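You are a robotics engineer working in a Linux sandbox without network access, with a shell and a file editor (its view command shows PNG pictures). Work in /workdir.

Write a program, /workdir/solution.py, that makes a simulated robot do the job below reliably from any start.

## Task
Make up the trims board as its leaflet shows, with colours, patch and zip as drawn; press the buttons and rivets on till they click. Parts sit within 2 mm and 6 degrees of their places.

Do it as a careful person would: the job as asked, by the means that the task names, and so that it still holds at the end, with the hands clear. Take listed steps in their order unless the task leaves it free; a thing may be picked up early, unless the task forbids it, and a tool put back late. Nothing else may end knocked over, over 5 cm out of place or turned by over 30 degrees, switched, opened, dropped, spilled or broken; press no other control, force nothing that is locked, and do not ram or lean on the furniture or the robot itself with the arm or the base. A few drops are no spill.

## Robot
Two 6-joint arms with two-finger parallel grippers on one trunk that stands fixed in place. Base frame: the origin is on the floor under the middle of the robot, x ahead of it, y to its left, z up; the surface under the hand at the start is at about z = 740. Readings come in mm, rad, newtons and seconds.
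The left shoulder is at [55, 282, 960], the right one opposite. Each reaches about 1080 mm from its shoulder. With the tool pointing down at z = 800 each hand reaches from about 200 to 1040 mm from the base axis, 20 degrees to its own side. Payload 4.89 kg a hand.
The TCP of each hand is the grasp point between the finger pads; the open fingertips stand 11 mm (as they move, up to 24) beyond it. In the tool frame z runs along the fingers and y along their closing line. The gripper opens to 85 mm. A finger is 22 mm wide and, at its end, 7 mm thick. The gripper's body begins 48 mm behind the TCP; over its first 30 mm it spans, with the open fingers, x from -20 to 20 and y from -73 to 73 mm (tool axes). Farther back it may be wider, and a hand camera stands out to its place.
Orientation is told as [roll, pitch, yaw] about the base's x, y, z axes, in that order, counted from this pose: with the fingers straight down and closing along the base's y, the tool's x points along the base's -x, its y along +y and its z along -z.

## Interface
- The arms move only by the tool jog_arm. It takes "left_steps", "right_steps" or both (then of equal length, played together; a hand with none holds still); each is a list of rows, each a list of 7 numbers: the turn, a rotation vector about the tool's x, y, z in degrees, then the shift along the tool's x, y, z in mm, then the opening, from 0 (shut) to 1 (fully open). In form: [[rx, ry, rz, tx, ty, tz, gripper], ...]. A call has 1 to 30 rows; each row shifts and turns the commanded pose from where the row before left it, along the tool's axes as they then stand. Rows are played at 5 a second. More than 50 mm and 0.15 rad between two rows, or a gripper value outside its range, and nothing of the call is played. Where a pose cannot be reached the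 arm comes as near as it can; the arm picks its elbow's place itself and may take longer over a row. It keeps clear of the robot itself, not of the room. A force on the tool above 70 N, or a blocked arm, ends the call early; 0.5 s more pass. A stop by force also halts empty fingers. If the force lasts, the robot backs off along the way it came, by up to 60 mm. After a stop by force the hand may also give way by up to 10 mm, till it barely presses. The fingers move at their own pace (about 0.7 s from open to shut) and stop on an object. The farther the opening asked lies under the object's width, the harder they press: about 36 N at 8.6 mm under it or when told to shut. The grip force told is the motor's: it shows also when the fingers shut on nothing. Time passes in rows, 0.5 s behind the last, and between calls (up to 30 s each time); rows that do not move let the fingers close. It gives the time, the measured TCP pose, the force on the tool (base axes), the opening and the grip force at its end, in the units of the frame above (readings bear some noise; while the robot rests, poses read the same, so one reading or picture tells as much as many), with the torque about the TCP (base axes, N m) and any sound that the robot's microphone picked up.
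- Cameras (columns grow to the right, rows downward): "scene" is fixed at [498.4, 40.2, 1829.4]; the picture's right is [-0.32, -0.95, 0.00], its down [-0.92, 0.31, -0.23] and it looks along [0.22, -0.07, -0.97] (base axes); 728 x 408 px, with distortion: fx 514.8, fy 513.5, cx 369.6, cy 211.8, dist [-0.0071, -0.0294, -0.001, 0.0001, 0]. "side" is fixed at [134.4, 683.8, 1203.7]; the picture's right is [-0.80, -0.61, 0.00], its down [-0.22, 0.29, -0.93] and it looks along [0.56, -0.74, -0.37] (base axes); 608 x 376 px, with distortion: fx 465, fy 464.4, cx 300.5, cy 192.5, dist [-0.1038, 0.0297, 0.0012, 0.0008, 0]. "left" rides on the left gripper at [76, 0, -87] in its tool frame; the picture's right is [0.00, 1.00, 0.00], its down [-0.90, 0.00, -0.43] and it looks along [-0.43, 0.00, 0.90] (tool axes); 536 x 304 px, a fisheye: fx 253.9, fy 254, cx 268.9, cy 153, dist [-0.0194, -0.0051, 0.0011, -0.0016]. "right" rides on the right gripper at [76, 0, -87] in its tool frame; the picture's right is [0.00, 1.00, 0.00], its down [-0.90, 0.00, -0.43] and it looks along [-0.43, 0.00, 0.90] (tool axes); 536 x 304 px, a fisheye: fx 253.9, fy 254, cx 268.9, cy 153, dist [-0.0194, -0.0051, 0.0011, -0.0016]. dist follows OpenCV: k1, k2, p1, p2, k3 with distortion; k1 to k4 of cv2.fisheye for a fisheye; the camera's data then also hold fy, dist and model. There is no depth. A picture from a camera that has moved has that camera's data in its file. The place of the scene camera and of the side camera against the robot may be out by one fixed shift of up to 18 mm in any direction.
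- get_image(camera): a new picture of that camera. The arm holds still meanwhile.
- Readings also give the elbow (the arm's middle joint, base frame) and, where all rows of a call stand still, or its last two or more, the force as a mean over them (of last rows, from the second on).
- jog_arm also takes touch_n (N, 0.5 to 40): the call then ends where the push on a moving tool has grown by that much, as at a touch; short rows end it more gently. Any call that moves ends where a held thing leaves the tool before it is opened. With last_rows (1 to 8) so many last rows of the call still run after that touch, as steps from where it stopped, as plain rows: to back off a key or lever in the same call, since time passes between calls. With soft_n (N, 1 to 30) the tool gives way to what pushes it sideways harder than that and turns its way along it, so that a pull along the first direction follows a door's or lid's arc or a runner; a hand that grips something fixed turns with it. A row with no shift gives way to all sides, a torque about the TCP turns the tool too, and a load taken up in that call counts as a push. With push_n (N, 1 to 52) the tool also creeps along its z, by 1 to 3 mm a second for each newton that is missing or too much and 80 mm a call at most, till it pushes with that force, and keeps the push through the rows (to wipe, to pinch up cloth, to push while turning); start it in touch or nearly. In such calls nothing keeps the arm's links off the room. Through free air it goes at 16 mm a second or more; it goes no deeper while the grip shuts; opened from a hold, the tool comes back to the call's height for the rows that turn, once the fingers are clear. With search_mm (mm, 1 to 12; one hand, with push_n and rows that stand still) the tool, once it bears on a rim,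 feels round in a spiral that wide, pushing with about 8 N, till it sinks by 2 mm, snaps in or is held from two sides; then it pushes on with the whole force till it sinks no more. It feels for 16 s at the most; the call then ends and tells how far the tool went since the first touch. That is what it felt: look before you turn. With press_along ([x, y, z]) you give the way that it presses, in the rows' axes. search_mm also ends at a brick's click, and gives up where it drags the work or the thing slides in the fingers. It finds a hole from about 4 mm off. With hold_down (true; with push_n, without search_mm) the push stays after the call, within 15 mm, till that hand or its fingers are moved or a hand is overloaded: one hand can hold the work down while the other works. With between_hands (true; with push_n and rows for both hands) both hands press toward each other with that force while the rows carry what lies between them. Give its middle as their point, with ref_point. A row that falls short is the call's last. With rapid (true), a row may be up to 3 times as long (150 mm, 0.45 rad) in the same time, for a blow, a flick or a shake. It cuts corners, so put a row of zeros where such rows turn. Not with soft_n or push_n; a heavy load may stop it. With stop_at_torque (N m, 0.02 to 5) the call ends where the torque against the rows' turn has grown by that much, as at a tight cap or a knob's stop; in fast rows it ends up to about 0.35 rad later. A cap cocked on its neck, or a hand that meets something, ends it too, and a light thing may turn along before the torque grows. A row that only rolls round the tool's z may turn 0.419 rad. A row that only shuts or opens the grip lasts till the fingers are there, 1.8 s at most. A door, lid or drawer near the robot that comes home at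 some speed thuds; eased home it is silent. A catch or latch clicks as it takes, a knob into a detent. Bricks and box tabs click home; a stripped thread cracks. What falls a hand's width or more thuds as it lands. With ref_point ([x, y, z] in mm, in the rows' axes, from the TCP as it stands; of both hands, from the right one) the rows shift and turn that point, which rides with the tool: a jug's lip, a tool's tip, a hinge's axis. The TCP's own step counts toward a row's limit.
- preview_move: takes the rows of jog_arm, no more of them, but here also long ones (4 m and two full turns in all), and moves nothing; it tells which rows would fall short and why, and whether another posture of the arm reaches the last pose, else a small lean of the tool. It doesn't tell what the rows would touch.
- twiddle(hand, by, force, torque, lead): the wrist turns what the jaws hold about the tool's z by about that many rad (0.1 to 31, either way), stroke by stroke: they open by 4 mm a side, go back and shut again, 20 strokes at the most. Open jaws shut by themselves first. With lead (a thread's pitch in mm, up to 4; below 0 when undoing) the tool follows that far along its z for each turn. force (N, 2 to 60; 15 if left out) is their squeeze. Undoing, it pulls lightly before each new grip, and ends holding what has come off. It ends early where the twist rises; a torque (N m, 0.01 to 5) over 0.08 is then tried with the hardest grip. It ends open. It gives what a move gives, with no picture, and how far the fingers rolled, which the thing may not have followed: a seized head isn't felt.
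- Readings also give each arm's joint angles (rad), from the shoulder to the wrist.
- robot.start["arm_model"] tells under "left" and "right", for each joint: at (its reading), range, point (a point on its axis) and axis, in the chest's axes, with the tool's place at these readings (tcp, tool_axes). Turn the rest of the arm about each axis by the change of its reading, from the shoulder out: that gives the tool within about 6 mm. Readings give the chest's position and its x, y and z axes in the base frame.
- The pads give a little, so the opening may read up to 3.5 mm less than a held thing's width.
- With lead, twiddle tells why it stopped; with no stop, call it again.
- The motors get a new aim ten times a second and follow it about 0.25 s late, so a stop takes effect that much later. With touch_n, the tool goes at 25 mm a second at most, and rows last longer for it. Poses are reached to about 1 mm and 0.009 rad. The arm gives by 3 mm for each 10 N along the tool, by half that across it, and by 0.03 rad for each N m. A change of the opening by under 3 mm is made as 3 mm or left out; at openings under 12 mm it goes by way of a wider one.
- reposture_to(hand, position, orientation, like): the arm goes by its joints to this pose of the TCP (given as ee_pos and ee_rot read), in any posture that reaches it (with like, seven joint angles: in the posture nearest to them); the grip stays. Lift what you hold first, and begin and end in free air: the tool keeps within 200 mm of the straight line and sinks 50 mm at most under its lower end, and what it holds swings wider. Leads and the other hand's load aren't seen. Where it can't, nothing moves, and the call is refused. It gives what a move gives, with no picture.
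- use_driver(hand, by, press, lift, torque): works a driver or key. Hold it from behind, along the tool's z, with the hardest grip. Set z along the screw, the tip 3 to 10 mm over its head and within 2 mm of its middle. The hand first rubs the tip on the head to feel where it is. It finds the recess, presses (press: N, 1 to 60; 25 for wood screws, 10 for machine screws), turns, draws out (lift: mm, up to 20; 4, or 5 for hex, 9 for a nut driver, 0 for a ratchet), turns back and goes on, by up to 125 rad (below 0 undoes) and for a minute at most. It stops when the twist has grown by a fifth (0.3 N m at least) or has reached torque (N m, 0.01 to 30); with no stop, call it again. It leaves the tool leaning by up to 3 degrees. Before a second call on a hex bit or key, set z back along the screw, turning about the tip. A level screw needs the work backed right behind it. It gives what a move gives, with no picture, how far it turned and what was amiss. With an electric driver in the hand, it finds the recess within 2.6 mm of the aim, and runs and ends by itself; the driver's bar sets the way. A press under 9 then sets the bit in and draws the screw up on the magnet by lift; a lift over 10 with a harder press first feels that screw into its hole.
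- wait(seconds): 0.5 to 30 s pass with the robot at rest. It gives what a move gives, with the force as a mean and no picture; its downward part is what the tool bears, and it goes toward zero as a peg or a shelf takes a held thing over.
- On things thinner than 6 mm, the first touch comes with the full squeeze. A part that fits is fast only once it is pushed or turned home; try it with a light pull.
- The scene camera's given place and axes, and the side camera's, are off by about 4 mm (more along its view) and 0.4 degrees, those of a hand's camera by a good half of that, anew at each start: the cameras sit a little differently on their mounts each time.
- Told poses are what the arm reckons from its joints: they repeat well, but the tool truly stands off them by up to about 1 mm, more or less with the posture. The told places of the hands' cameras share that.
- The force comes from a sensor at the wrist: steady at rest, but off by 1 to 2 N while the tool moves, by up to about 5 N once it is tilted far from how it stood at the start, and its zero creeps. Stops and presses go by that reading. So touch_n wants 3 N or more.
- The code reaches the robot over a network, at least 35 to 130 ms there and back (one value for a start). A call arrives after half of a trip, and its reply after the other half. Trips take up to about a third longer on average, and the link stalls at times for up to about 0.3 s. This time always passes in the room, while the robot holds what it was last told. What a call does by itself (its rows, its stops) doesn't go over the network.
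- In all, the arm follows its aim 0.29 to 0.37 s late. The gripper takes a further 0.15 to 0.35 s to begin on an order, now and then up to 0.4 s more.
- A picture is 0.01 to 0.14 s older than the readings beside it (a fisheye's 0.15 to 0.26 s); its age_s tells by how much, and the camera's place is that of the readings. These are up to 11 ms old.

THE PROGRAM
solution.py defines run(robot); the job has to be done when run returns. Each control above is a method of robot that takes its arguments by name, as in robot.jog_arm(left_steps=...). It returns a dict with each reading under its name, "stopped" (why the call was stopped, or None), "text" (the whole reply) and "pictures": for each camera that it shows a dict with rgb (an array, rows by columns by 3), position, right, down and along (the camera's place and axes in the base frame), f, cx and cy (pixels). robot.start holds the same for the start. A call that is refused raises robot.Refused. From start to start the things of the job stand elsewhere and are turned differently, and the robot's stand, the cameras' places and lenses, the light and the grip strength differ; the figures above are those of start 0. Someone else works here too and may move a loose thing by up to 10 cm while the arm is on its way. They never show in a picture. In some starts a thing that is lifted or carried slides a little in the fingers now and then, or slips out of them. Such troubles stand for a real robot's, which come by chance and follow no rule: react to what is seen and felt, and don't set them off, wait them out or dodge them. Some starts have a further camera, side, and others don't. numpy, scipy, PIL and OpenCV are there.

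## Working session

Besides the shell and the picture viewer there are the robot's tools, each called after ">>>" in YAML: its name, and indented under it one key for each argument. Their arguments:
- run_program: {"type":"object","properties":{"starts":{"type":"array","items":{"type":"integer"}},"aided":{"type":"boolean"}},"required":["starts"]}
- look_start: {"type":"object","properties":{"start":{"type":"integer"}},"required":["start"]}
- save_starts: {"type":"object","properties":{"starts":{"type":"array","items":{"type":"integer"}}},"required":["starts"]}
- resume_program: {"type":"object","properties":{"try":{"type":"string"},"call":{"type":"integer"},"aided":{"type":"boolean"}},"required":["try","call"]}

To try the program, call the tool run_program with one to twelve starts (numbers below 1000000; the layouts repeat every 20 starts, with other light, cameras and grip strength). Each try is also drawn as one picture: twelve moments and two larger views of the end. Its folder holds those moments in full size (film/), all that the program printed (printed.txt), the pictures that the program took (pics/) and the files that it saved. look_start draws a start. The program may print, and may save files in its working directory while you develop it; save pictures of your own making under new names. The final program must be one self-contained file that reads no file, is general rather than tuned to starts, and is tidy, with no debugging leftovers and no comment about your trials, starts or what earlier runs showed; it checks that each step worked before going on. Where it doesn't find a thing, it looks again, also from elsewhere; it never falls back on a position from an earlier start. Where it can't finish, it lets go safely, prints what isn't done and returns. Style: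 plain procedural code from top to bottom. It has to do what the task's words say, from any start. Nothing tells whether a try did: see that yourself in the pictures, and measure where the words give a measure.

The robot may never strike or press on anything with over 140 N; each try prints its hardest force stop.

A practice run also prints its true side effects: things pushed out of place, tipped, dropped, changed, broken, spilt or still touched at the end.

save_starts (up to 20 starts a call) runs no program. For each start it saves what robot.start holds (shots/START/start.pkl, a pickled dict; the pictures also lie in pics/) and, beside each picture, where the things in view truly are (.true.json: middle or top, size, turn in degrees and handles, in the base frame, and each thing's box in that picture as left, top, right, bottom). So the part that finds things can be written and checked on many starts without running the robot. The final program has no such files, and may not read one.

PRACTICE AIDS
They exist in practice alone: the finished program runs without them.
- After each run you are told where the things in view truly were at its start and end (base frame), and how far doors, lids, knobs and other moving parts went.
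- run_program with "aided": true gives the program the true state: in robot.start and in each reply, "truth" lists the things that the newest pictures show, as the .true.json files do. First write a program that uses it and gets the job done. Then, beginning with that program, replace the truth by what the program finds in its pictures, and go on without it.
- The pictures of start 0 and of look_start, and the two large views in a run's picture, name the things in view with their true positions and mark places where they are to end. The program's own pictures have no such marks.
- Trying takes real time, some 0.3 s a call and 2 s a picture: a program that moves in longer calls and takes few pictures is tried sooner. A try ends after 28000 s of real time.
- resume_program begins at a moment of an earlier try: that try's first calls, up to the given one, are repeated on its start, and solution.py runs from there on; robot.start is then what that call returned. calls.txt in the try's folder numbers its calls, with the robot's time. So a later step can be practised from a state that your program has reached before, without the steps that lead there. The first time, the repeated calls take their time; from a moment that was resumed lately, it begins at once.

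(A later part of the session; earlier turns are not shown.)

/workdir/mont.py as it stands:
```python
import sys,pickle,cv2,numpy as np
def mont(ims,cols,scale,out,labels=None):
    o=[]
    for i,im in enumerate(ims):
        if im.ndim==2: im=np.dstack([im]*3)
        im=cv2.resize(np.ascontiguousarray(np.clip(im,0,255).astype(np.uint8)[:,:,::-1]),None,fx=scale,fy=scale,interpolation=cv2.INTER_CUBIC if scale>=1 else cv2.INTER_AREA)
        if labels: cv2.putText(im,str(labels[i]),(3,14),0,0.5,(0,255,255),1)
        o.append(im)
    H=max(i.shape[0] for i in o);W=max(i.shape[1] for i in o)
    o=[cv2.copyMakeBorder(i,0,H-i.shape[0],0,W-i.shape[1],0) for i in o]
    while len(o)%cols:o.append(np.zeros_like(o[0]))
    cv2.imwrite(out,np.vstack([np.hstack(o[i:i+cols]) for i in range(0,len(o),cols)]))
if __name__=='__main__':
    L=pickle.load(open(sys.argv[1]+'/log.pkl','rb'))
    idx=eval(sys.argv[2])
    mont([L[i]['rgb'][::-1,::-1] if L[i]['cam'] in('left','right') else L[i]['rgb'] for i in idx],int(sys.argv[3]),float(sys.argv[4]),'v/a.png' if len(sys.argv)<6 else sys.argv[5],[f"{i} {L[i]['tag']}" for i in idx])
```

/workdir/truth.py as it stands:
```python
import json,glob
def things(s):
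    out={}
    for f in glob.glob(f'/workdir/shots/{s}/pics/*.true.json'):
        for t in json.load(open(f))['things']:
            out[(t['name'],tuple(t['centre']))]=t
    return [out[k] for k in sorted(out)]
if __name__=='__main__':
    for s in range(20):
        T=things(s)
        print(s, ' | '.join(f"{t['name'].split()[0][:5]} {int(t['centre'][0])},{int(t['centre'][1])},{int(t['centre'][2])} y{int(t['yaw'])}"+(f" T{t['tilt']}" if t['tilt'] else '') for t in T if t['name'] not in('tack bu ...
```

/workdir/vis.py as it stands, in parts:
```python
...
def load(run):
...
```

```bash
cd /workdir && cat ba.py && cat ba3.py && nproc && free -g && python3 -c "import cv2,scipy,numpy;print(cv2.__version__,scipy.__version__,numpy.__version__)" && ls runs
```

```text
from vis import *
from scipy.special import erf
TOLD={'left':np.array([75.7,-1.1,-85.4]),'right':np.array([74.6,0.25,-88.4])}
CT=np.array([[0,1,0],[-0.9028,0,-0.43],[-0.43,0,0.9028]]).T
def tip(g): return np.interp(g,[0,13,21,34,47,59,72,85],[23.6,24,24,22.8,21.2,19.1,15.7,10.6])
def fmask(p,gap=85):
    m=np.zeros(p['rgb'].shape[:2],np.uint8);t=tip(gap)
    for s in(-1,1):
        for pts in ([(x,gap/2,z) for x in(-11,11) for z in(t,t-40)]+[(x,gap/2+y,z) for x in(-11,11) for y,z in((7,t),(14,t-40))],
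                    [(x,y,z) for x in(-20,20) for y,z in((gap/2+3,t-36),(gap/2+30,t-36),(gap/2+38,t-45),(75,-65),(75,-80),(5,-75),(5,-55))]):
            P=np.array(pts)*[1,s,1];P=(P[:,None,None]*np.linspace(0,1,5)[:,None]+P[None,:,None]*np.linspace(1,0,5)[:,None]).reshape(-1,3)
            cv2.fillConvexPoly(m,cv2.convexHull(projc(p,(P-TOLD[p['cam']])@CT).astype(np.int32)),1)
    v,u=np.indices(m.shape);m[np.hypot(u-p['cx'],v-p['cy'])>255]=1
    m[[0,-1]]=1
    return cv2.dilate(m,np.ones((13,13),np.uint8))==0
def samp(img,uv): return map_coordinates(img,[uv[...,1],uv[...,0]],order=3,mode='nearest',prefilter=False)
def free(p,uv):
    return p['free'][np.clip(np.round(uv[...,1]).astype(int),0,303),np.clip(np.round(uv[...,0]).astype(int),0,535)]
def edge(p,F,pr,P,N,reach):
    uv=pr(P);T=np.cross(N,[0,0,1.]);t=pr(P+0.1*T)-uv;t/=np.linalg.norm(t,axis=1)[:,None];n=np.c_[t[:,1],-t[:,0]]
    n*=np.sign(((pr(P+0.1*N)-uv)*n).sum(1))[:,None]
    s=np.arange(-reach-1,reach+1.01,0.25);pro=samp(F,uv[:,None]+s[None,:,None]*n[:,None])
    g=pro[:,:-8]-pro[:,8:];s=s[4:-4];k=np.clip(g.argmax(1),1,len(s)-2);i=np.arange(len(k))
    a,b,c=g[i,k-1],g[i,k],g[i,k+1];off=s[k]+0.25*np.clip(0.5*(a-c)/(a-2*b+c-1e-9),-1,1)
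    ok=free(p,uv)&(b>=a)&(b>=c)&(b>8)
    return uv+off[:,None]*n,n,ok
def pin(p,F,pr,b,hgt,rad,reach):
    a,c=pr(b),pr(b+[0,0,hgt]);mid=(a+c)/2
    if not(free(p,a) and free(p,c)):return None
    r=rad*254/np.linalg.norm(pr.cam-b)
    w=int(np.abs(a-c).max()/2+r+4);x0=np.round(mid).astype(int)
    if min(x0-w-reach)<0 or x0[0]+w+reach>535 or x0[1]+w+reach>303:return None
    v,u=np.mgrid[-w:w+1,-w:w+1];q=np.stack([u,v],-1)+x0-a;d=c-a
    dist=np.linalg.norm(q-np.clip(q@d/(d@d+1e-9),0,1)[...,None]*d,axis=-1)
    T=0.5*(erf((r-dist)/1.5)+erf((r+dist)/1.5))
    M=(dist<r+4).astype(float);T=(T-(T*M).sum()/M.sum())*M
    S=cv2.matchTemplate(-F[x0[1]-w-reach:x0[1]+w+reach+1,x0[0]-w-reach:x0[0]+w+reach+1].astype(np.float32),T.astype(np.float32),cv2.TM_CCORR)/(T*T).sum()
    j,i=np.unravel_index(S.argmax(),S.shape)
    if min(i,j)==0 or max(i,j)==2*reach or S[j,i]<20:return None
    par=lambda a,b,c:0.5*(a-c)/(a-2*b+c)
    return mid+[i-reach+par(*S[j,i-1:i+2]),j-reach+par(*S[j-1:j+2,i])]
def rect(x0,x1,y0,y1,z,n):
    s=np.linspace(0.06,0.94,n);X=x0+(x1-x0)*s;Y=y0+(y1-y0)*s;o=np.ones(n)
    P=np.r_[np.c_[x0*o,Y],np.c_[x1*o,Y],np.c_[X,y0*o],np.c_[X,y1*o]]
    return np.c_[P,np.full(4*n,z)],np.repeat([[-1,0,0],[1,0,0],[0,-1,0],[0,1.,0]],n,0)
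def mk(p,bp,m):
    def pr(P): return proj(p,P@Rz(bp[3]).T+bp[:3],m)
    pr.cam=(p['position']-bp[:3])@Rz(bp[3]);return pr
if __name__=='__main__':
    L=load('003_start0')[1:32]
    pins=np.array([[-100,58,29],[-40,58,29],[20,58,29],[-115,-2,9],[33,-2,9],[-108,-60,5],[-64,-60,5],[-20,-60,5],[24,-60,5],[64,-46,6],[118,-46,6.]]);rad=[2.5]*3+[2]*2+[1.1]*6
    lab=np.array([53.5,127.5,22,82,0.2]);bp=np.array([654,-29,752,np.radians(92)]);m=np.zeros(6);D=np.zeros((len(L),6))
    for p in L:
        p['free']=fmask(p);f=p['rgb'].astype(float);p['F']=f[...,2]-f[...,0];p['G']=f[...,0]*.5+f[...,1]*.5
    for it,reach in enumerate((7,3,2,2)):
        obs=[]
        for k,p in enumerate(L):
            pr=mk(p,bp,m+D[k]);P,N=rect(*lab,12);uv,n,ok=edge(p,p['G'],pr,P,N,reach)
            pp=[pin(p,np.maximum(p['F'],-5),pr,b*[1,1,0],b[2],r,reach) for b,r in zip(pins,rad)];idx=[i for i in range(11) if pp[i] is not None]
            obs.append((uv,n,ok,idx,np.array([pp[i] for i in idx])))
        def un(x): return x[:33].reshape(11,3),x[33:38],x[38:42],x[42:48],(x[48:].reshape(-1,6) if len(x)>48 else D*0)
        def res(x,raw=False):
            pins,lab,b,m,D=un(x);o=[];P,_=rect(*lab,12);ro=[]
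            for k,(p,(uv,n,ok,idx,pu)) in enumerate(zip(L,obs)):
                pr=mk(p,b,m+D[k]);a=((pr(P)-uv)*n).sum(1)[ok];c=(pr(pins[idx]*[1,1,.5])-pu);o+=[a/0.3,c.ravel()/0.25];ro.append((a,c))
            if raw:return ro
            o+=[(b[[0,1,3]]-[654,-29,np.radians(92)])*[10,10,1000],[(lab[4]-0.2)*30],(D/[.4,.4,.4,.002,.002,.002]).ravel()]
            return np.concatenate(o)
        x=np.r_[pins.ravel(),lab,bp,m,D.ravel() if it==3 else []]
        s=least_squares(res,x,loss='soft_l1',x_scale='jac',max_nfev=15);pins,lab,bp,m,D=un(s.x)
        ro=res(s.x,True)
        print(it,'lab rms',np.concatenate([a for a,c in ro]).std(),'pin med',np.median(np.abs(np.concatenate([c for a,c in ro]))),m[:3],np.degrees(m[3:]),bp,lab)
    print(pins)
    for k,p in enumerate(L): print(k,len(obs[k][3]),p['C']@D[k,:3],np.degrees(p['C']@D[k,3:]),p['C']@(D[k,:3]+np.cross(D[k,3:],[0,0,150])))
    pickle.dump((pins,lab,bp,m,D),open('ba.pkl','wb'))
from ba import *
L=[p for p in load('006_start0') if p['tag']=='board']
pins,lab,bp,m,D=pickle.load(open('ba.pkl','rb'));rad=[2.5]*3+[2]*2+[1.1]*6
dz=754-bp[2];bp[2]=754;m[:3]+=CT.T@[0,0,-dz];m=np.array([m,m*0]);D=np.zeros((len(L),6));H=[int(p['cam']=='left') for p in L]
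for p in L:
    p['free']=fmask(p);f=p['rgb'].astype(float);p['F']=f[...,2]-f[...,0];p['G']=f[...,0]*.5+f[...,1]*.5
for it,reach in enumerate((7,3,2,2)):
    obs=[]
    for k,p in enumerate(L):
        pr=mk(p,bp,m[H[k]]+D[k]);P,N=rect(*lab,12);uv,n,ok=edge(p,p['G'],pr,P,N,reach)
        pp=[pin(p,np.maximum(p['F'],-5),pr,b*[1,1,0],b[2],r,reach) for b,r in zip(pins,rad)];idx=[i for i in range(11) if pp[i] is not None]
        obs.append((uv,n,ok,idx,np.array([pp[i] for i in idx]).reshape(-1,2)))
    def un(x): return x[:33].reshape(11,3),x[33:38],x[38:42],x[42:54].reshape(2,6),(x[54:].reshape(-1,6) if len(x)>54 else D*0)
    def res(x,raw=False):
        pins,lab,b,m,D=un(x);o=[];P,_=rect(*lab,12);ro=[]
        for k,(p,(uv,n,ok,idx,pu)) in enumerate(zip(L,obs)):
            pr=mk(p,b,m[H[k]]+D[k]);a=((pr(P)-uv)*n).sum(1)[ok];c=(pr(pins[idx]*[1,1,.5])-pu);o+=[a/0.3,c.ravel()/0.25];ro.append((a,c))
        if raw:return ro
        o+=[(b[:3]-[654,-29,754])*10,[(pins[5:9,1]@[-3,-1,1,3]+pins[:3,1]@[-3,0,3]+pins[3:5,1]@[-3,3])*10,(lab[4]-0.2)*3],(D/[.2,.2,.2,.001,.001,.001]).ravel()]
        return np.concatenate(o)
    x=np.r_[pins.ravel(),lab,bp,m.ravel(),D.ravel() if it==3 else []]
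    s=least_squares(res,x,loss='soft_l1',x_scale='jac',max_nfev=15);pins,lab,bp,m,D=un(s.x)
    ro=res(s.x,True)
    print(it,'lab rms',np.concatenate([a for a,c in ro]).std(),'pin med',np.median(np.abs(np.concatenate([c for a,c in ro]))),m[:,:3].ravel(),np.degrees(m[:,3:]).ravel(),bp,lab)
    if it==2: print(pins.T);pickle.dump((pins,lab,bp,m,D),open('ba3.pkl','wb'))
print(pins.T)
for k,p in enumerate(L): 
    if k%2==0: print(k,p['cam'],p['q'][6],len(obs[k][3]),p['C']@(D[k,:3]+np.cross(D[k,3:],[0,0,150])))
pickle.dump((pins,lab,bp,m,D),open('ba3d.pkl','wb'))
2
               total        used        free      shared  buff/cache   available
Mem:               3           0           2           0           0           3
Swap:              0           0           0
4.12.0 1.16.1 2.3.5
002_start0
003_start0
004_start0
005_start0
006_start0
007_start0
008_start20
008_start21
008_start22
008_start23
008_start24
008_start25
008_start26
008_start27
008_start28
008_start29
009_start30
009_start31
009_start32
009_start33
009_start34
009_start35
009_start36
009_start37
009_start38
009_start39
009_start41
```

```bash
cd /workdir && python3 truth.py && python3 -c "
import pickle
L=pickle.load(open('runs/008_start22/log.pkl','rb'))
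print([(i,p['tag'],p['cam']) for i,p in enumerate(L)])
print({k:v for k,v in L[0].items() if k not in('rgb','truth','read')})
print(L[0]['truth'][:30])
" && rm -f v/a.png && python3 mont.py runs/008_start22 "range(12)" 3 1
```

```text
0 butto 728,279,749 y-106 | sampl 639,-368,755 y90 T90 | sampl 671,-209,775 y98 | sampl 778,-370,775 y149 | spool 768,-288,750 y-86 | trims 654,-29,761 y92 | waist 676,242,758 y-106 | zip 723,-291,761 y-86 4 2
1 butto 872,156,749 y-91 | sampl 782,-450,775 y46 | sampl 899,-493,775 y139 | sampl 941,-368,775 y141 | spool 877,-411,750 y-88 | trims 800,-133,761 y152 | waist 831,107,758 y-91 | zip 832,-412,761 y-88 4 2
2 butto 706,372,749 y-107 | sampl 720,-200,775 y107 | sampl 773,-125,775 y150 | sampl 810,-290,775 y129 | spool 710,-204,750 y-82 | tensi 954,295,873 y-90 | trims 674,48,761 y-14 | waist 653,336,758 y-107 | zip 665,-210,761 y-82 4 2
3 butto 778,142,749 y-79 | sampl 829,-449,775 y122 | sampl 843,-272,755 y-34 T90 | sampl 864,-375,775 y53 | spool 759,-387,750 y-128 | trims 690,-95,761 y3 | waist 749,85,758 y-79 | zip 723,-359,761 y-128 4 2
4 butto 822,281,749 y-86 | sampl 719,-161,775 y58 | sampl 781,-308,775 y-167 | sampl 859,-335,775 y-160 | spool 798,-230,750 y-106 | trims 757,44,761 y11 | waist 785,229,758 y-86 | zip 755,-217,761 y-106 4 2
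5 butto 859,239,749 y-92 | sampl 862,-345,775 y-91 | sampl 911,-307,775 y-93 | sampl 914,-242,775 y-93 | spool 861,-304,750 y-93 | trims 760,-32,761 y-151 | waist 817,190,758 y-92 | zip 816,-302,761 y-93 4 2
6 butto 819,381,749 y-82 | sampl 800,-153,775 y-55 | sampl 807,-235,775 y-115 | sampl 884,-246,775 y4 | spool 794,-217,750 y-69 | trims 755,71,761 y7 | waist 786,326,758 y-82 | zip 752,-233,761 y-69 4 2
7 butto 821,185,749 y-94 | sampl 760,-218,755 y166 T90 | sampl 865,-492,755 y4 T90 | sampl 871,-369,775 y-176 | spool 830,-350,750 y-90 | trims 708,-64,761 y-13 | waist 778,138,758 y-94 | zip 785,-350,761 y-90 4 2
8 butto 827,167,749 y-83 | sampl 809,-422,775 y111 | sampl 861,-444,775 y104 | sampl 918,-287,767 y48 | spool 806,-432,750 y-83 | trims 721,-77,761 y171 | waist 793,113,758 y-83 | zip 762,-438,761 y-83 4 2
9 butto 759,140,749 y-80 | sampl 635,-443,755 y88 T90 | sampl 689,-338,775 y107 | sampl 831,-362,775 y-93 | spool 777,-424,750 y-93 | tensi 1004,95,873 y-90 | trims 693,-138,761 y-95 | waist 729,83,758 y-80 | zip 732,-421,761 y-93 4 2
10 butto 620,295,749 y-91 | sampl 535,-265,755 y95 T90 | sampl 605,-124,755 y173 T90 | sampl 708,-203,775 y-111 | spool 686,-271,750 y-96 | trims 598,40,761 y-2 | trims 911,-208,873 y-90 | waist 579,246,758 y-91 | zip 641,-266,761 y-96 4 2
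11 butto 685,337,749 y-89 | sampl 583,-273,755 y-90 T90 | sampl 586,-167,755 y-94 T90 | sampl 820,-356,775 y-162 | spool 732,-268,750 y-87 | tensi 954,245,873 y-90 | trims 693,31,761 y-112 | trims 954,-195,873 y-90 | waist 646,287,758 y-89 | zip 687,-271,761 y-87 4 2
12 butto 771,262,749 y-101 | sampl 726,-296,775 y83 | sampl 861,-214,775 y-84 | sampl 921,-430,755 y6 T90 | spool 818,-284,750 y-84 | trims 806,-17,761 y87 | waist 722,221,758 y-101 | zip 773,-289,761 y-84 4 2
13 butto 650,354,749 y-84 | sampl 569,-129,767 y-25 | sampl 623,-111,755 y3 T90 | sampl 701,-313,775 y164 | spool 613,-252,750 y-88 | tensi 904,295,873 y-90 | trims 562,75,761 y-23 | trims 909,-149,873 y-91 | waist 615,300,758 y-84 | zip 568,-253,761 y-88 4 2
14 butto 713,251,749 y-98 | sampl 636,-165,755 y-178 T90 | sampl 766,-450,755 y9 T90 | sampl 824,-338,775 y175 | spool 730,-300,750 y-90 | trims 677,-30,761 y-178 | trims 954,-245,873 y-90 | waist 666,207,758 y-98 | zip 685,-300,761 y-90 4 2
15 butto 773,187,749 y-94 | sampl 645,-371,755 y-85 T90 | sampl 752,-203,755 y-172 T90 | sampl 838,-441,775 y135 | spool 780,-350,750 y-90 | trims 727,-65,761 y170 | waist 730,139,758 y-94 | zip 735,-350,761 y-90 4 2
16 butto 702,276,749 y-87 | sampl 587,-302,755 y-85 T90 | sampl 733,-292,775 y-50 | sampl 820,-305,775 y18 | spool 724,-302,750 y-85 | tensi 954,195,873 y-90 | trims 660,-22,761 y-107 | trims 954,-245,873 y-90 | waist 665,224,758 y-87 | zip 679,-306,761 y-85 4 2
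17 butto 826,296,749 y-100 | sampl 879,-396,755 y165 T90 | sampl 898,-223,775 y131 | sampl 949,-112,755 y-4 T90 | spool 844,-244,750 y-99 | trims 803,32,761 y-166 | waist 778,254,758 y-100 | zip 799,-237,761 y-99 4 2
18 butto 671,206,749 y-97 | sampl 591,-364,755 y96 T90 | sampl 770,-460,775 y76 | sampl 772,-223,755 y-175 T90 | spool 726,-368,750 y-87 | trims 649,-64,761 y-99 | trims 954,-314,873 y-90 | waist 625,161,758 y-97 | zip 682,-370,761 y-87 4 2
19 butto 683,266,749 y-71 | sampl 585,-232,755 y-95 T90 | sampl 586,-351,755 y-86 T90 | sampl 781,-305,775 y-93 | spool 731,-303,750 y-93 | tensi 954,195,873 y-90 | trims 670,-35,761 y87 | waist 661,206,758 y-71 | zip 686,-300,761 y-93 4 2
[(0, 'survey', 'left'), (1, 'survey', 'left'), (2, 'survey', 'right'), (3, 'survey', 'right'), (4, 'board', 'left'), (5, 'board', 'left'), (6, 'board', 'left'), (7, 'mid', 'left'), (8, 'waist patch', 'left'), (9, 'tack button', 'left'), (10, 'tack button', 'left'), (11, 'tack button', 'left'), (12, 'tack button', 'left'), (13, 'patch rivet', 'left'), (14, 'patch rivet', 'left'), (15, 'board', 'right'), (16, 'board', 'right'), (17, 'board', 'right'), (18, 'mid', 'right'), (19, 'zip card', 'right'), (20, 'sample spool', 'right'), (21, 'sample spool', 'right'), (22, 'sample spool', 'right'), (23, 'leaflet', 'right')]
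{'position': array([ 769.3,  248.9, 1146.9]), 'right': array([-3.e-04,  1.e+00,  2.e-03]), 'down': array([ 9.834e-01, -1.000e-04,  1.813e-01]), 'along': array([ 0.1813,  0.002 , -0.9834]), 'f': 253.9, 'cx': 268.9, 'cy': 153.0, 'fy': 254.0, 'dist': array([-0.0194, -0.0051,  0.0011, -0.0016]), 'model': 'fisheye', 'age_s': 0.223, 'cam': 'left', 'tag': 'survey'}
[{'name': 'trims board', 'centre': [674.0, 48.0, 761.0], 'size': [260.0, 180.0, 42.0], 'yaw': -14.0, 'tilt': 0, 'foot_top_z': [740.0, 782.0]}, {'name': 'sample spool', 'centre': [810.0, -290.0, 775.0], 'size': [32.0, 30.0, 55.0], 'yaw': 129.0, 'tilt': 0, 'foot_top_z': [748.0, 803.0]}, {'name': 'sample spool', 'centre': [773.0, -125.0, 775.0], 'size': [32.0, 30.0, 55.0], 'yaw': 150.0, 'tilt': 0, 'foot_top_z': [748.0, 803.0]}, {'name': 'sample spool', 'centre': [720.0, -200.0, 775.0], 'size': [32.0, 30.0, 55.0], 'yaw': 107.0, 'tilt': 0, 'foot_top_z': [748.0, 803.0]}, {'name': 'waist patch', 'centre': [653.0, 336.0, 758.0], 'size': [72.0, 50.0, 3.0], 'yaw': -107.0, 'tilt': 0, 'foot_top_z': [757.0, 760.0]}, {'name': 'zip card', 'centre': [665.0, -210.0, 761.0], 'size': [160.0, 32.0, 9.0], 'yaw': -82.0, 'tilt': 0, 'foot_top_z': [757.0, 766.0]}, {'name': 'tack button', 'centre': [751.0, 332.0, 761.0], 'size': [20.0, 20.0, 10.0], 'yaw': -107.0, 'tilt': 0, 'foot_top_z': [756.0, 766.0]}, {'name': 'tack button', 'centre': [781.0, 427.0, 761.0], 'size': [20.0, 20.0, 10.0], 'yaw': -107.0, 'tilt': 0, 'foot_top_z': [756.0, 766.0]}, {'name': 'tack button', 'centre': [736.0, 284.0, 761.0], 'size': [20.0, 20.0, 10.0], 'yaw': -107.0, 'tilt': 0, 'foot_top_z': [756.0, 766.0]}, {'name': 'tack button', 'centre': [766.0, 380.0, 761.0], 'size': [20.0, 20.0, 10.0], 'yaw': -107.0, 'tilt': 0, 'foot_top_z': [756.0, 766.0]}, {'name': 'patch rivet',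 'centre': [690.0, 456.0, 759.0], 'size': [14.0, 14.0, 7.0], 'yaw': -107.0, 'tilt': 0, 'foot_top_z': [756.0, 763.0]}, {'name': 'patch rivet', 'centre': [677.0, 413.0, 759.0], 'size': [14.0, 14.0, 7.0], 'yaw': -107.0, 'tilt': 0, 'foot_top_z': [756.0, 763.0]}, {'name': 'tension bar leaflet', 'centre': [954.0, 295.0, 873.0], 'size': [420.0, 193.0, 265.0], 'yaw': -90.0, 'tilt': 0, 'foot_top_z': [740.0, 1005.0]}, {'name': 'spool board', 'centre': [710.0, -204.0, 750.0], 'size': [200.0, 200.0, 20.0], 'yaw': -82.0, 'tilt': 0, 'foot_top_z': [740.0, 760.0]}, {'name': 'button board', 'centre': [706.0, 372.0, 749.0], 'size': [200.0, 200.0, 19.0], 'yaw': -107.0, 'tilt': 0, 'foot_top_z': [740.0, 759.0]}, {'name': 'trims board leaflet', 'centre': [954.0, -145.0, 873.0], 'size': [420.0, 193.0, 265.0], 'yaw': -90.0, 'tilt': 0, 'foot_top_z': [740.0, 1005.0]}]
```

View /workdir/v/a.png

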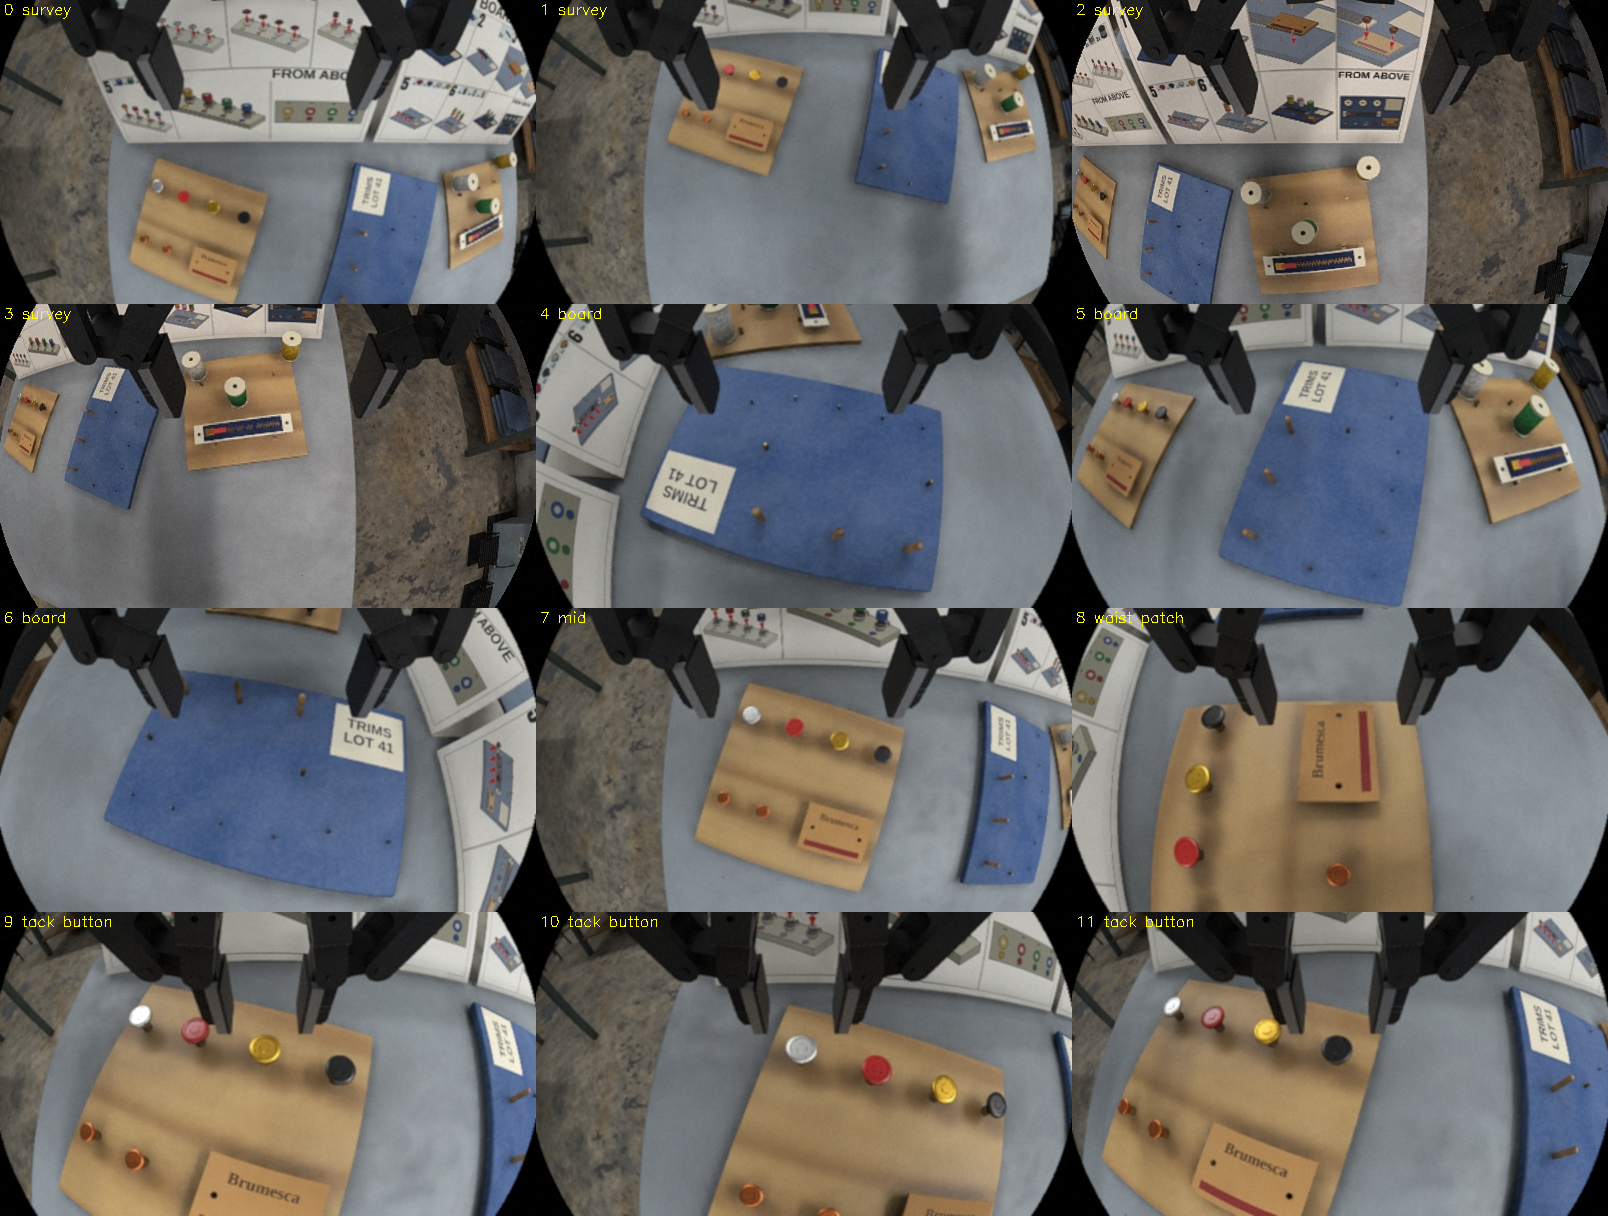

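View /workdir/start0/pics/000_scene.png

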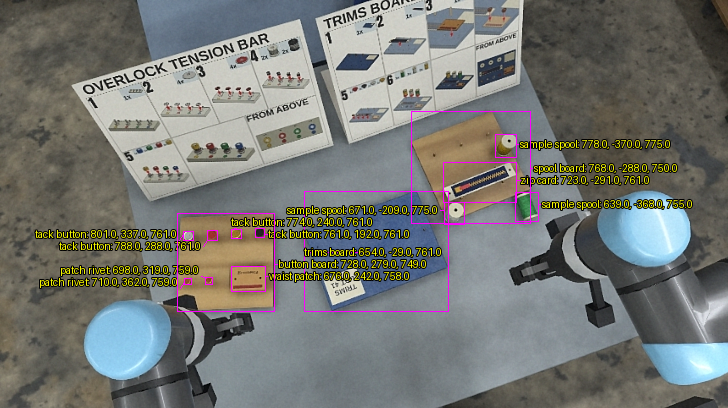

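```bash
cd /workdir && python3 -c "
import pickle
L=pickle.load(open('runs/007_start0/log.pkl','rb'))
print([(i,p['tag'],p['cam']) for i,p in enumerate(L)])
" && rm -f v/a.png && python3 - <<'E'
from vis import *
L=load('007_start0')
idx=[i for i,p in enumerate(L) if p['cam'] in('left','right')][:24]
mont([L[i]['rgb'][::-1,::-1][:,100:436] for i in idx],6,0.9,'v/a.png',[f"{i} {L[i]['tag']}" for i in idx])
E
cat runs/007_start0/printed.txt | head -120
```

```text
[(0, 'held', 'right'), (1, 'over', 'right'), (2, 'in', 'right'), (3, 'after', 'right'), (4, 'held', 'left'), (5, 'over', 'left'), (6, 'in', 'left'), (7, 'after', 'left'), (8, 'held', 'left'), (9, 'over', 'left'), (10, 'in', 'left'), (11, 'after', 'left'), (12, 'held', 'left'), (13, 'over', 'left'), (14, 'in', 'left'), (15, 'after', 'left'), (16, 'held', 'left'), (17, 'over', 'left'), (18, 'in', 'left'), (19, 'after', 'left'), (20, 'held', 'right'), (21, 'over', 'right'), (22, 'in', 'right'), (23, 'after', 'right')]
grip 28 tipz 755.90 err [-0.2   0.    0.42] F [0.2, 0.0, -0.4] M [0.0, 0.03, 0.02] gap 31.8 17.3
lift tipz 757.90 err [-0.1   0.    0.42] F [0.1, 0.1, -0.3] M [0.0, 0.03, 0.01] gap 31.8 17.2
lift tipz 761.70 err [-0.1  -0.1   0.22] F [-0.1, 0.2, -0.6] M [-0.02, -0.02, 0.0] gap 31.8 17.6
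 z 762 tipz 762.60 err [-0.25 -0.11  0.62] F [0.1, 0.3, -0.3] M [-0.03, 0.02, 0.01] gap 31.8 17.2
 z 761 tipz 761.70 err [ 0.15 -0.41  0.72] F [-0.5, 0.1, -0.6] M [-0.01, -0.07, 0.02] gap 31.8 17.8
 z 760 tipz 760.40 err [-0.25 -0.21  0.42] F [0.2, 0.2, -0.5] M [0.0, 0.04, 0.01] gap 31.8 17.5
 z 759 tipz 759.50 err [ 0.05 -0.31  0.52] F [-0.2, 0.1, -0.3] M [-0.01, -0.02, 0.01] gap 31.8 17.3
 z 758 tipz 758.50 err [-0.05 -0.41  0.52] F [-0.2, -0.2, -0.3] M [0.03, -0.02, 0.02] gap 31.8 16.8
 z 757 tipz 757.50 err [-0.15 -0.31  0.52] F [0.0, 0.0, -0.2] M [0.01, 0.0, 0.02] gap 31.8 17.7
 z 756 tipz 756.50 err [ 0.05 -0.11  0.52] F [0.0, 0.5, -0.1] M [-0.06, 0.0, 0.02] gap 31.8 17.9
 z 755 tipz 755.40 err [ 0.05 -0.41  0.42] F [0.3, 0.2, -0.4] M [-0.02, 0.05, 0.02] gap 31.8 17.9
 z 754 tipz 754.60 err [-0.05 -0.31  0.62] F [0.5, 0.2, -0.3] M [-0.01, 0.09, 0.02] gap 31.8 17.3
 z 753 tipz 754.10 err [-0.05 -0.41  1.12] F [0.1, 0.0, 1.1] M [0.0, 0.06, 0.03] gap 31.8 17.2
 z 752 tipz 754.10 err [-0.05 -0.41  2.12] F [0.0, 0.3, 2.3] M [-0.07, 0.05, 0.02] gap 31.8 18.1
grip 40 tipz 756.04 err [ 0.05 -0.41  1.  ] F [0.4, 0.0, 0.1] M [0.0, 0.07, 0.02] gap 40.0 0.0
[('zip card', [658.0, -69.0, 758.0], 92.0, 0)] [657.55 -68.89]
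grip 46 tipz 755.12 err [-0.2   0.3  -0.38] F [0.2, 0.1, 0.3] M [0.02, 0.01, 0.03] gap 50.0 21.3
lift tipz 757.03 err [ 0.    0.3  -0.47] F [0.2, 0.1, -0.2] M [0.0, 0.01, 0.03] gap 50.0 21.2
lift tipz 761.03 err [ 0.    0.3  -0.47] F [0.1, 0.1, -0.2] M [0.02, -0.01, 0.02] gap 50.0 20.9
 z 760 tipz 759.23 err [-0.2   0.32 -0.77] F [0.1, 0.1, 0.0] M [0.02, 0.01, 0.05] gap 50.0 21.4
 z 759 tipz 758.12 err [ 0.    0.32 -0.88] F [-0.1, 0.1, 0.2] M [0.01, -0.04, 0.04] gap 50.0 20.7
 z 758 tipz 757.23 err [ 0.    0.32 -0.77] F [-0.3, 0.4, 0.1] M [-0.02, -0.06, 0.04] gap 50.0 20.6
 z 757 tipz 756.23 err [-0.2   0.52 -0.77] F [-0.3, -0.2, -0.2] M [0.07, -0.04, 0.03] gap 50.0 21.1
 z 756 tipz 755.33 err [ 0.1   0.22 -0.67] F [-0.3, -0.1, -0.1] M [0.04, -0.03, 0.03] gap 50.0 21.0
 z 755 tipz 754.53 err [ 0.    0.32 -0.47] F [0.0, 0.4, -0.1] M [-0.04, 0.01, 0.04] gap 50.0 21.1
 z 754 tipz 754.03 err [0.   0.32 0.03] F [-0.1, -0.3, 1.7] M [0.06, 0.04, 0.04] gap 50.0 21.7
 z 753 tipz 753.73 err [0.   0.42 0.73] F [-0.2, 0.3, 2.6] M [-0.02, 0.05, 0.04] gap 50.0 20.6
 z 752 tipz 753.73 err [0.   0.42 1.73] F [-1.1, 0.6, 4.7] M [-0.03, 0.04, 0.04] gap 50.0 20.6
grip 58 tipz 754.34 err [ 0.    0.32 -0.8 ] F [-0.5, -0.2, -0.3] M [0.07, -0.07, 0.03] gap 58.1 0.0
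[('waist patch', [695.0, 60.0, 755.0], 92.0, 0)] [695.6   59.68]
grip 0 tipz 758.40 err [-0.2  0.2 -0.1] F [0.2, -0.2, -0.1] M [0.08, 0.0, 0.03] gap 13.7 35.8
lift tipz 760.10 err [-0.2  0.1 -0.4] F [-0.1, -0.1, 0.0] M [0.02, -0.04, 0.04] gap 13.7 35.8
lift tipz 764.30 err [-0.1  0.2 -0.2] F [-0.2, -0.3, -0.4] M [0.07, -0.06, 0.03] gap 13.7 36.1
 z 764 tipz 763.40 err [-0.6  0.  -0.6] F [0.1, 0.1, -0.1] M [0.03, -0.01, 0.03] gap 13.7 35.8
 z 763 tipz 762.40 err [-0.6 -0.1 -0.6] F [0.4, 0.2, 0.0] M [0.03, -0.01, 0.03] gap 13.7 35.6
 z 762 tipz 761.10 err [-0.3  0.  -0.9] F [0.3, 0.2, 0.1] M [0.0, 0.01, 0.04] gap 13.7 35.7
 z 761 tipz 760.30 err [-0.4 -0.1 -0.7] F [-0.4, 0.0, 1.4] M [0.05, -0.04, 0.04] gap 13.7 35.5
 z 760 tipz 760.30 err [-0.4 -0.1  0.3] F [-0.2, -0.2, 2.8] M [0.07, -0.02, 0.04] gap 13.7 35.8
 z 759 tipz 760.30 err [-0.3 -0.2  1.3] F [-0.3, 0.5, 5.3] M [0.0, 0.02, 0.03] gap 13.7 35.5
 z 758 tipz 760.30 err [-0.  -0.3  2.3] F [-0.8, 0.6, 6.5] M [0.01, 0.01, 0.03] gap 13.7 35.8
 z 756 tipz 760.40 err [ 0.2 -0.3  4.4] F [-2.4, 1.5, 11.2] M [0.05, 0.02, 0.04] gap 13.7 36.1
 z 754 tipz 760.40 err [ 0.2 -0.3  6.4] F [-3.4, 1.9, 15.2] M [0.08, 0.11, 0.04] gap 13.7 35.4
 z 752 tipz 760.00 err [ 0.4 -0.3  8. ] F [-4.6, 2.5, 18.1] M [0.07, 0.06, 0.04] gap 13.7 36.5
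 z 750 tipz 758.70 err [ 0.3 -0.2  8.7] F [-2.4, 1.7, 19.0] M [0.08, 0.07, 0.04] gap 13.3 35.5
 z 748 tipz 757.20 err [ 0.7 -0.2  9.2] F [-2.5, 1.6, 19.2] M [0.1, 0.02, 0.04] gap 13.3 35.9
 z 746 tipz 756.70 err [ 0.8 -0.2 10.7] F [-4.1, 2.0, 23.0] M [0.13, 0.03, 0.06] gap 13.3 35.3
 z 744 tipz 756.70 err [ 0.8 -0.2 12.7] F [-5.3, 2.6, 26.2] M [0.14, 0.06, 0.06] gap 13.3 35.6
 z 742 tipz 756.70 err [ 0.8 -0.1 14.7] F [-6.2, 3.2, 30.8] M [0.15, 0.15, 0.08] gap 13.3 36.3
 z 740 tipz 756.70 err [ 0.8 -0.1 16.7] F [-7.7, 3.7, 35.1] M [0.17, 0.12, 0.06] gap 13.3 36.3
       ['heard: snap']
 z 738 tipz 756.30 err [ 0.7  0.  18.3] F [-8.6, 4.7, 38.2] M [0.14, 0.22, 0.07] gap 13.3 35.7
 z 736 tipz 756.20 err [ 0.7  0.  20.2] F [-9.8, 5.4, 42.7] M [0.12, 0.24, 0.05] gap 13.3 35.7
 z 734 tipz 756.20 err [ 0.7  0.  22.2] F [-10.1, 5.5, 44.8] M [0.15, 0.29, 0.07] gap 13.3 36.0
       ['heard: pop']
grip 22 tipz 756.77 err [-0.2  0.4  0.5] F [-0.8, -0.7, 2.2] M [0.15, -0.08, 0.06] gap 21.8 0.0
[('patch rivet', [696.0, 34.0, 762.0], -103.0, 0)] [696.6  33.7]
grip 0 tipz 760.80 err [-0.6  0.1  0.3] F [0.3, -0.3, 0.2] M [0.06, 0.01, 0.05] gap 19.6 35.6
lift tipz 762.40 err [-0.9  0.2 -0.1] F [0.1, -0.3, -0.2] M [0.05, -0.02, 0.04] gap 19.6 35.6
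lift tipz 766.40 err [-0.5  0.  -0.1] F [0.0, 0.1, 0.0] M [0.0, -0.03, 0.03] gap 19.6 36.2
 z 765 tipz 764.70 err [-0.62 -0.13 -0.3 ] F [-0.2, -0.1, 0.2] M [0.04, -0.06, 0.04] gap 19.6 36.0
 z 764 tipz 763.40 err [-0.82 -0.23 -0.6 ] F [-0.3, -0.1, 0.4] M [0.03, -0.05, 0.04] gap 19.6 35.9
 z 763 tipz 762.70 err [-0.52 -0.23 -0.3 ] F [-0.1, -0.6, 0.7] M [0.07, -0.07, 0.04] gap 19.6 36.0
 z 762 tipz 762.20 err [-0.32 -0.43  0.2 ] F [0.2, -0.7, 1.4] M [0.04, -0.13, 0.04] gap 19.6 35.7
 z 761 tipz 760.90 err [-0.22 -0.73 -0.1 ] F [0.5, -0.6, 0.4] M [0.02, -0.06, 0.04] gap 19.6 35.8
 z 760 tipz 760.70 err [-0.42 -0.73  0.7 ] F [2.3, -1.6, 0.9] M [0.05, -0.13, 0.04] gap 19.6 35.8
 z 759 tipz 759.80 err [-0.22 -0.73  0.8 ] F [-0.2, -0.3, 2.8] M [0.07, -0.06, 0.05] gap 19.6 36.2
 z 758 tipz 759.80 err [-0.12 -0.43  1.8 ] F [-0.6, -1.6, 4.3] M [0.02, -0.04, 0.06] gap 19.6 36.0
 z 757 tipz 759.70 err [-0.22 -0.43  2.7 ] F [1.4, -0.7, 5.6] M [0.02, -0.1, 0.05] gap 19.6 36.0
 z 756 tipz 759.70 err [-0.02 -0.63  3.7 ] F [-0.7, 0.3, 8.3] M [0.07, -0.03, 0.06] gap 19.6 36.1
 z 754 tipz 759.60 err [-0.12 -0.73  5.6 ] F [-0.2, 0.3, 10.8] M [0.06, -0.09, 0.06] gap 19.6 35.6
 z 752 tipz 759.60 err [-0.02 -0.63  7.6 ] F [-0.6, -0.6, 14.4] M [0.03, -0.02, 0.06] gap 19.6 35.5
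       ['heard: snap']
 z 750 tipz 758.80 err [-0.12 -0.63  8.8 ] F [-0.9, 0.6, 16.6] M [0.11, 0.02, 0.02] gap 19.6 35.8
 z 748 tipz 758.80 err [-0.12 -0.63 10.8 ] F [-2.1, 0.0, 19.6] M [0.07, 0.05, 0.02] gap 19.6 35.9
 z 746 tipz 757.70 err [-0.02 -0.83 11.7 ] F [-2.4, 2.3, 22.4] M [0.11, 0.02, 0.03] gap 19.6 35.7
 z 744 tipz 757.50 err [ 0.08 -0.83 13.5 ] F [-4.0, 1.1, 25.1] M [0.07, -0.03, 0.01] gap 19.6 36.1
 z 742 tipz 756.80 err [-0.02 -0.83 14.8 ] F [-4.8, 1.4, 27.6] M [0.11, 0.03, 0.02] gap 19.6 36.5
 z 740 tipz 756.30 err [-0.02 -0.83 16.3 ] F [-5.3, 1.6, 30.2] M [0.14, 0.07, 0.02] gap 19.6 36.2
 z 738 tipz 754.80 err [-0.12 -1.13 16.8 ] F [-5.5, 1.8, 30.2] M [0.15, 0.07, 0.02] gap 19.6 36.1
 z 736 tipz 753.70 err [-0.02 -1.03 17.7 ] F [-5.6, 1.6, 32.4] M [0.24, 0.13, 0.04] gap 19.6 36.1
 z 734 tipz 753.60 err [-0.02 -1.03 19.6 ] F [-6.7, 2.8, 36.4] M [0.21, 0.15, 0.02] gap 19.6 36.1
grip 28 tipz 753.86 err [-1.02  0.07 -0.4 ] F [-0.1, -0.4, 0.3] M [0.11, -0.05, 0.04] gap 28.1 0.1
[('tack button', [715.0, -131.0, 759.0], -14.0, 0)] [ 716.02 -131.67]
grip 0 tipz 760.40 err [-0.7  0.  -0.1] F [-0.3, -0.2, 0.5] M [0.05, -0.07, 0.05] gap 19.6 35.8
lift tipz 762.30 err [-0.7  0.1 -0.2] F [-0.1, -0.7, -0.4] M [0.09, -0.03, 0.02] gap 19.6 35.4
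lift tipz 766.30 err [-0.8  0.  -0.2] F [-0.1, -0.2, -0.4] M [0.05, -0.03, 0.04] gap 19.6 35.4
 z 765 tipz 764.80 err [-0.84 -0.13 -0.2 ] F [-0.1, 0.2, 0.3] M [-0.02, -0.02, 0.04] gap 19.6 36.2
 z 764 tipz 763.70 err [-0.74 -0.23 -0.3 ] F [0.0, 0.0, 0.4] M [0.04, -0.01, 0.03] gap 19.6 35.5
 z 763 tipz 762.60 err [-0.74 -0.33 -0.4 ] F [-0.2, -0.2, 0.5] M [0.06, -0.02, 0.06] gap 19.6 35.8
 z 762 tipz 762.20 err [-0.94 -0.33  0.2 ] F [-1.6, -0.2, 2.0] M [0.05, -0.07, 0.05] gap 19.6 35.8
 z 761 tipz 760.90 err [-1.14 -0.23 -0.1 ] F [0.0, -0.3, 0.5] M [0.07, 0.03, 0.05] gap 19.6 35.7
 z 760 tipz 760.10 err [-1.14 -0.13  0.1 ] F [-0.3, -0.4, 0.3] M [0.07, 0.0, 0.05] gap 19.6 36.0
 z 759 tipz 759.80 err [-1.14 -0.13  0.8 ] F [0.0, 0.0, 2.5] M [0.02, 0.04, 0.05] gap 19.6 36.0
 z 758 tipz 759.80 err [-1.14 -0.13  1.8 ] F [-0.8, -0.2, 4.2] M [0.1, -0.02, 0.06] gap 19.6 36.1
 z 757 tipz 759.80 err [-1.14 -0.23  2.8 ] F [-1.6, 0.3, 6.4] M [0.08, -0.01, 0.05] gap 19.6 36.1
 z 755 tipz 759.70 err [-1.14 -0.23  4.7 ] F [-2.7, 1.2, 10.5] M [0.08, 0.02, 0.05] gap 19.6 35.8
 z 753 tipz 759.70 err [-1.14 -0.23  6.7 ] F [-3.5, 1.9, 14.8] M [0.08, 0.09, 0.06] gap 19.6 35.7
 z 751 tipz 759.60 err [-1.14 -0.23  8.6 ] F [-4.2, 2.3, 16.4] M [0.09, 0.11, 0.05] gap 19.6 36.3
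 z 749 tipz 759.30 err [-1.04 -0.43 10.3 ] F [-5.4, 3.0, 20.1] M [0.13, 0.1, 0.05] gap 19.6 35.9
 z 747 tipz 759.10 err [-1.04 -0.43 12.1 ] F [-6.6, 3.4, 24.2] M [0.16, 0.14, 0.05] gap 19.6 35.7
       ['heard: snap']
 z 745 tipz 758.10 err [-1.54 -0.23 13.1 ] F [-8.5, 4.5, 26.8] M [0.11, 0.16, 0.05] gap 19.6 35.5
 z 743 tipz 756.80 err [-0.74 -0.33 13.8 ] F [-8.2, 4.7, 28.0] M [0.16, 0.15, 0.02] gap 19.6 35.5
 z 741 tipz 755.90 err [-0.84 -0.23 14.9 ] F [-8.5, 4.8, 29.5] M [0.14, 0.13, 0.0] gap 19.6 36.0
 z 739 tipz 753.60 err [-0.14 -0.23 14.6 ] F [-7.4, 4.5, 29.6] M [0.14, 0.17, 0.02] gap 19.6 35.9
 z 737 tipz 753.60 err [-0.14 -0.23 16.6 ] F [-6.9, 4.2, 33.0] M [0.13, 0.22, 0.03] gap 19.6 36.2
 z 735 tipz 753.50 err [-0.04 -0.23 18.5 ] F [-8.2, 4.6, 37.0] M [0.16, 0.24, 0.05] gap 19.6 36.5
grip 28 tipz 754.36 err [-0.84 -0.13  0.2 ] F [0.0, -0.5, 0.1] M [0.1, -0.02, 0.04] gap 28.1 0.0
[('tack button', [710.0, -5.0, 759.0], -104.0, 0)] [711.14  -4.77]
grip 27 tipz 783.73 err [-0.2   0.7   0.82] F [0.1, -0.1, 0.0] M [0.03, 0.02, 0.02] gap 31.1 17.4
lift tipz 785.53 err [-0.1   0.7   0.62] F [-0.3, -0.2, -0.7] M [0.04, -0.04, 0.01] gap 31.1 17.0
lift tipz 789.53 err [0.   0.5  0.62] F [-0.4, 0.6, -0.9] M [-0.07, -0.05, -0.01] gap 31.1 16.9
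 z 819 tipz 819.63 err [-0.14  0.33  0.72] F [-0.1, -0.1, 0.1] M [0.02, -0.02, 0.01] gap 31.1 16.5
 z 818 tipz 818.53 err [-0.34  0.33  0.62] F [-0.2, 0.6, 0.2] M [-0.08, -0.04, 0.02] gap 31.1 16.6
 z 817 tipz 817.33 err [-0.14  0.43  0.42] F [-0.4, 0.6, 0.0] M [-0.07, -0.07, 0.02] gap 31.1 17.0
 z 816 tipz 816.13 err [-0.24  0.33  0.22] F [-0.2, -0.1, 0.0] M [0.03, -0.04, 0.02] gap 31.1 16.6
 z 815 tipz 814.93 err [-0.34  0.33  0.02] F [-0.1, -0.3, 0.3] M [0.07, 0.02, 0.02] gap 31.1 17.7
 z 814 tipz 814.43 err [-0.34  0.43  0.52] F [-0.4, -0.2, -0.1] M [0.06, -0.05, 0.03] gap 31.1 16.5
 z 813 tipz 813.13 err [-0.44  0.43  0.22] F [-0.4, -0.1, 0.1] M [0.04, -0.03, 0.02] gap 31.1 17.2
 z 812 tipz 811.93 err [-0.24  0.33  0.02] F [-0.5, 0.4, 0.3] M [-0.05, -0.08, 0.01] gap 31.1 16.6
```

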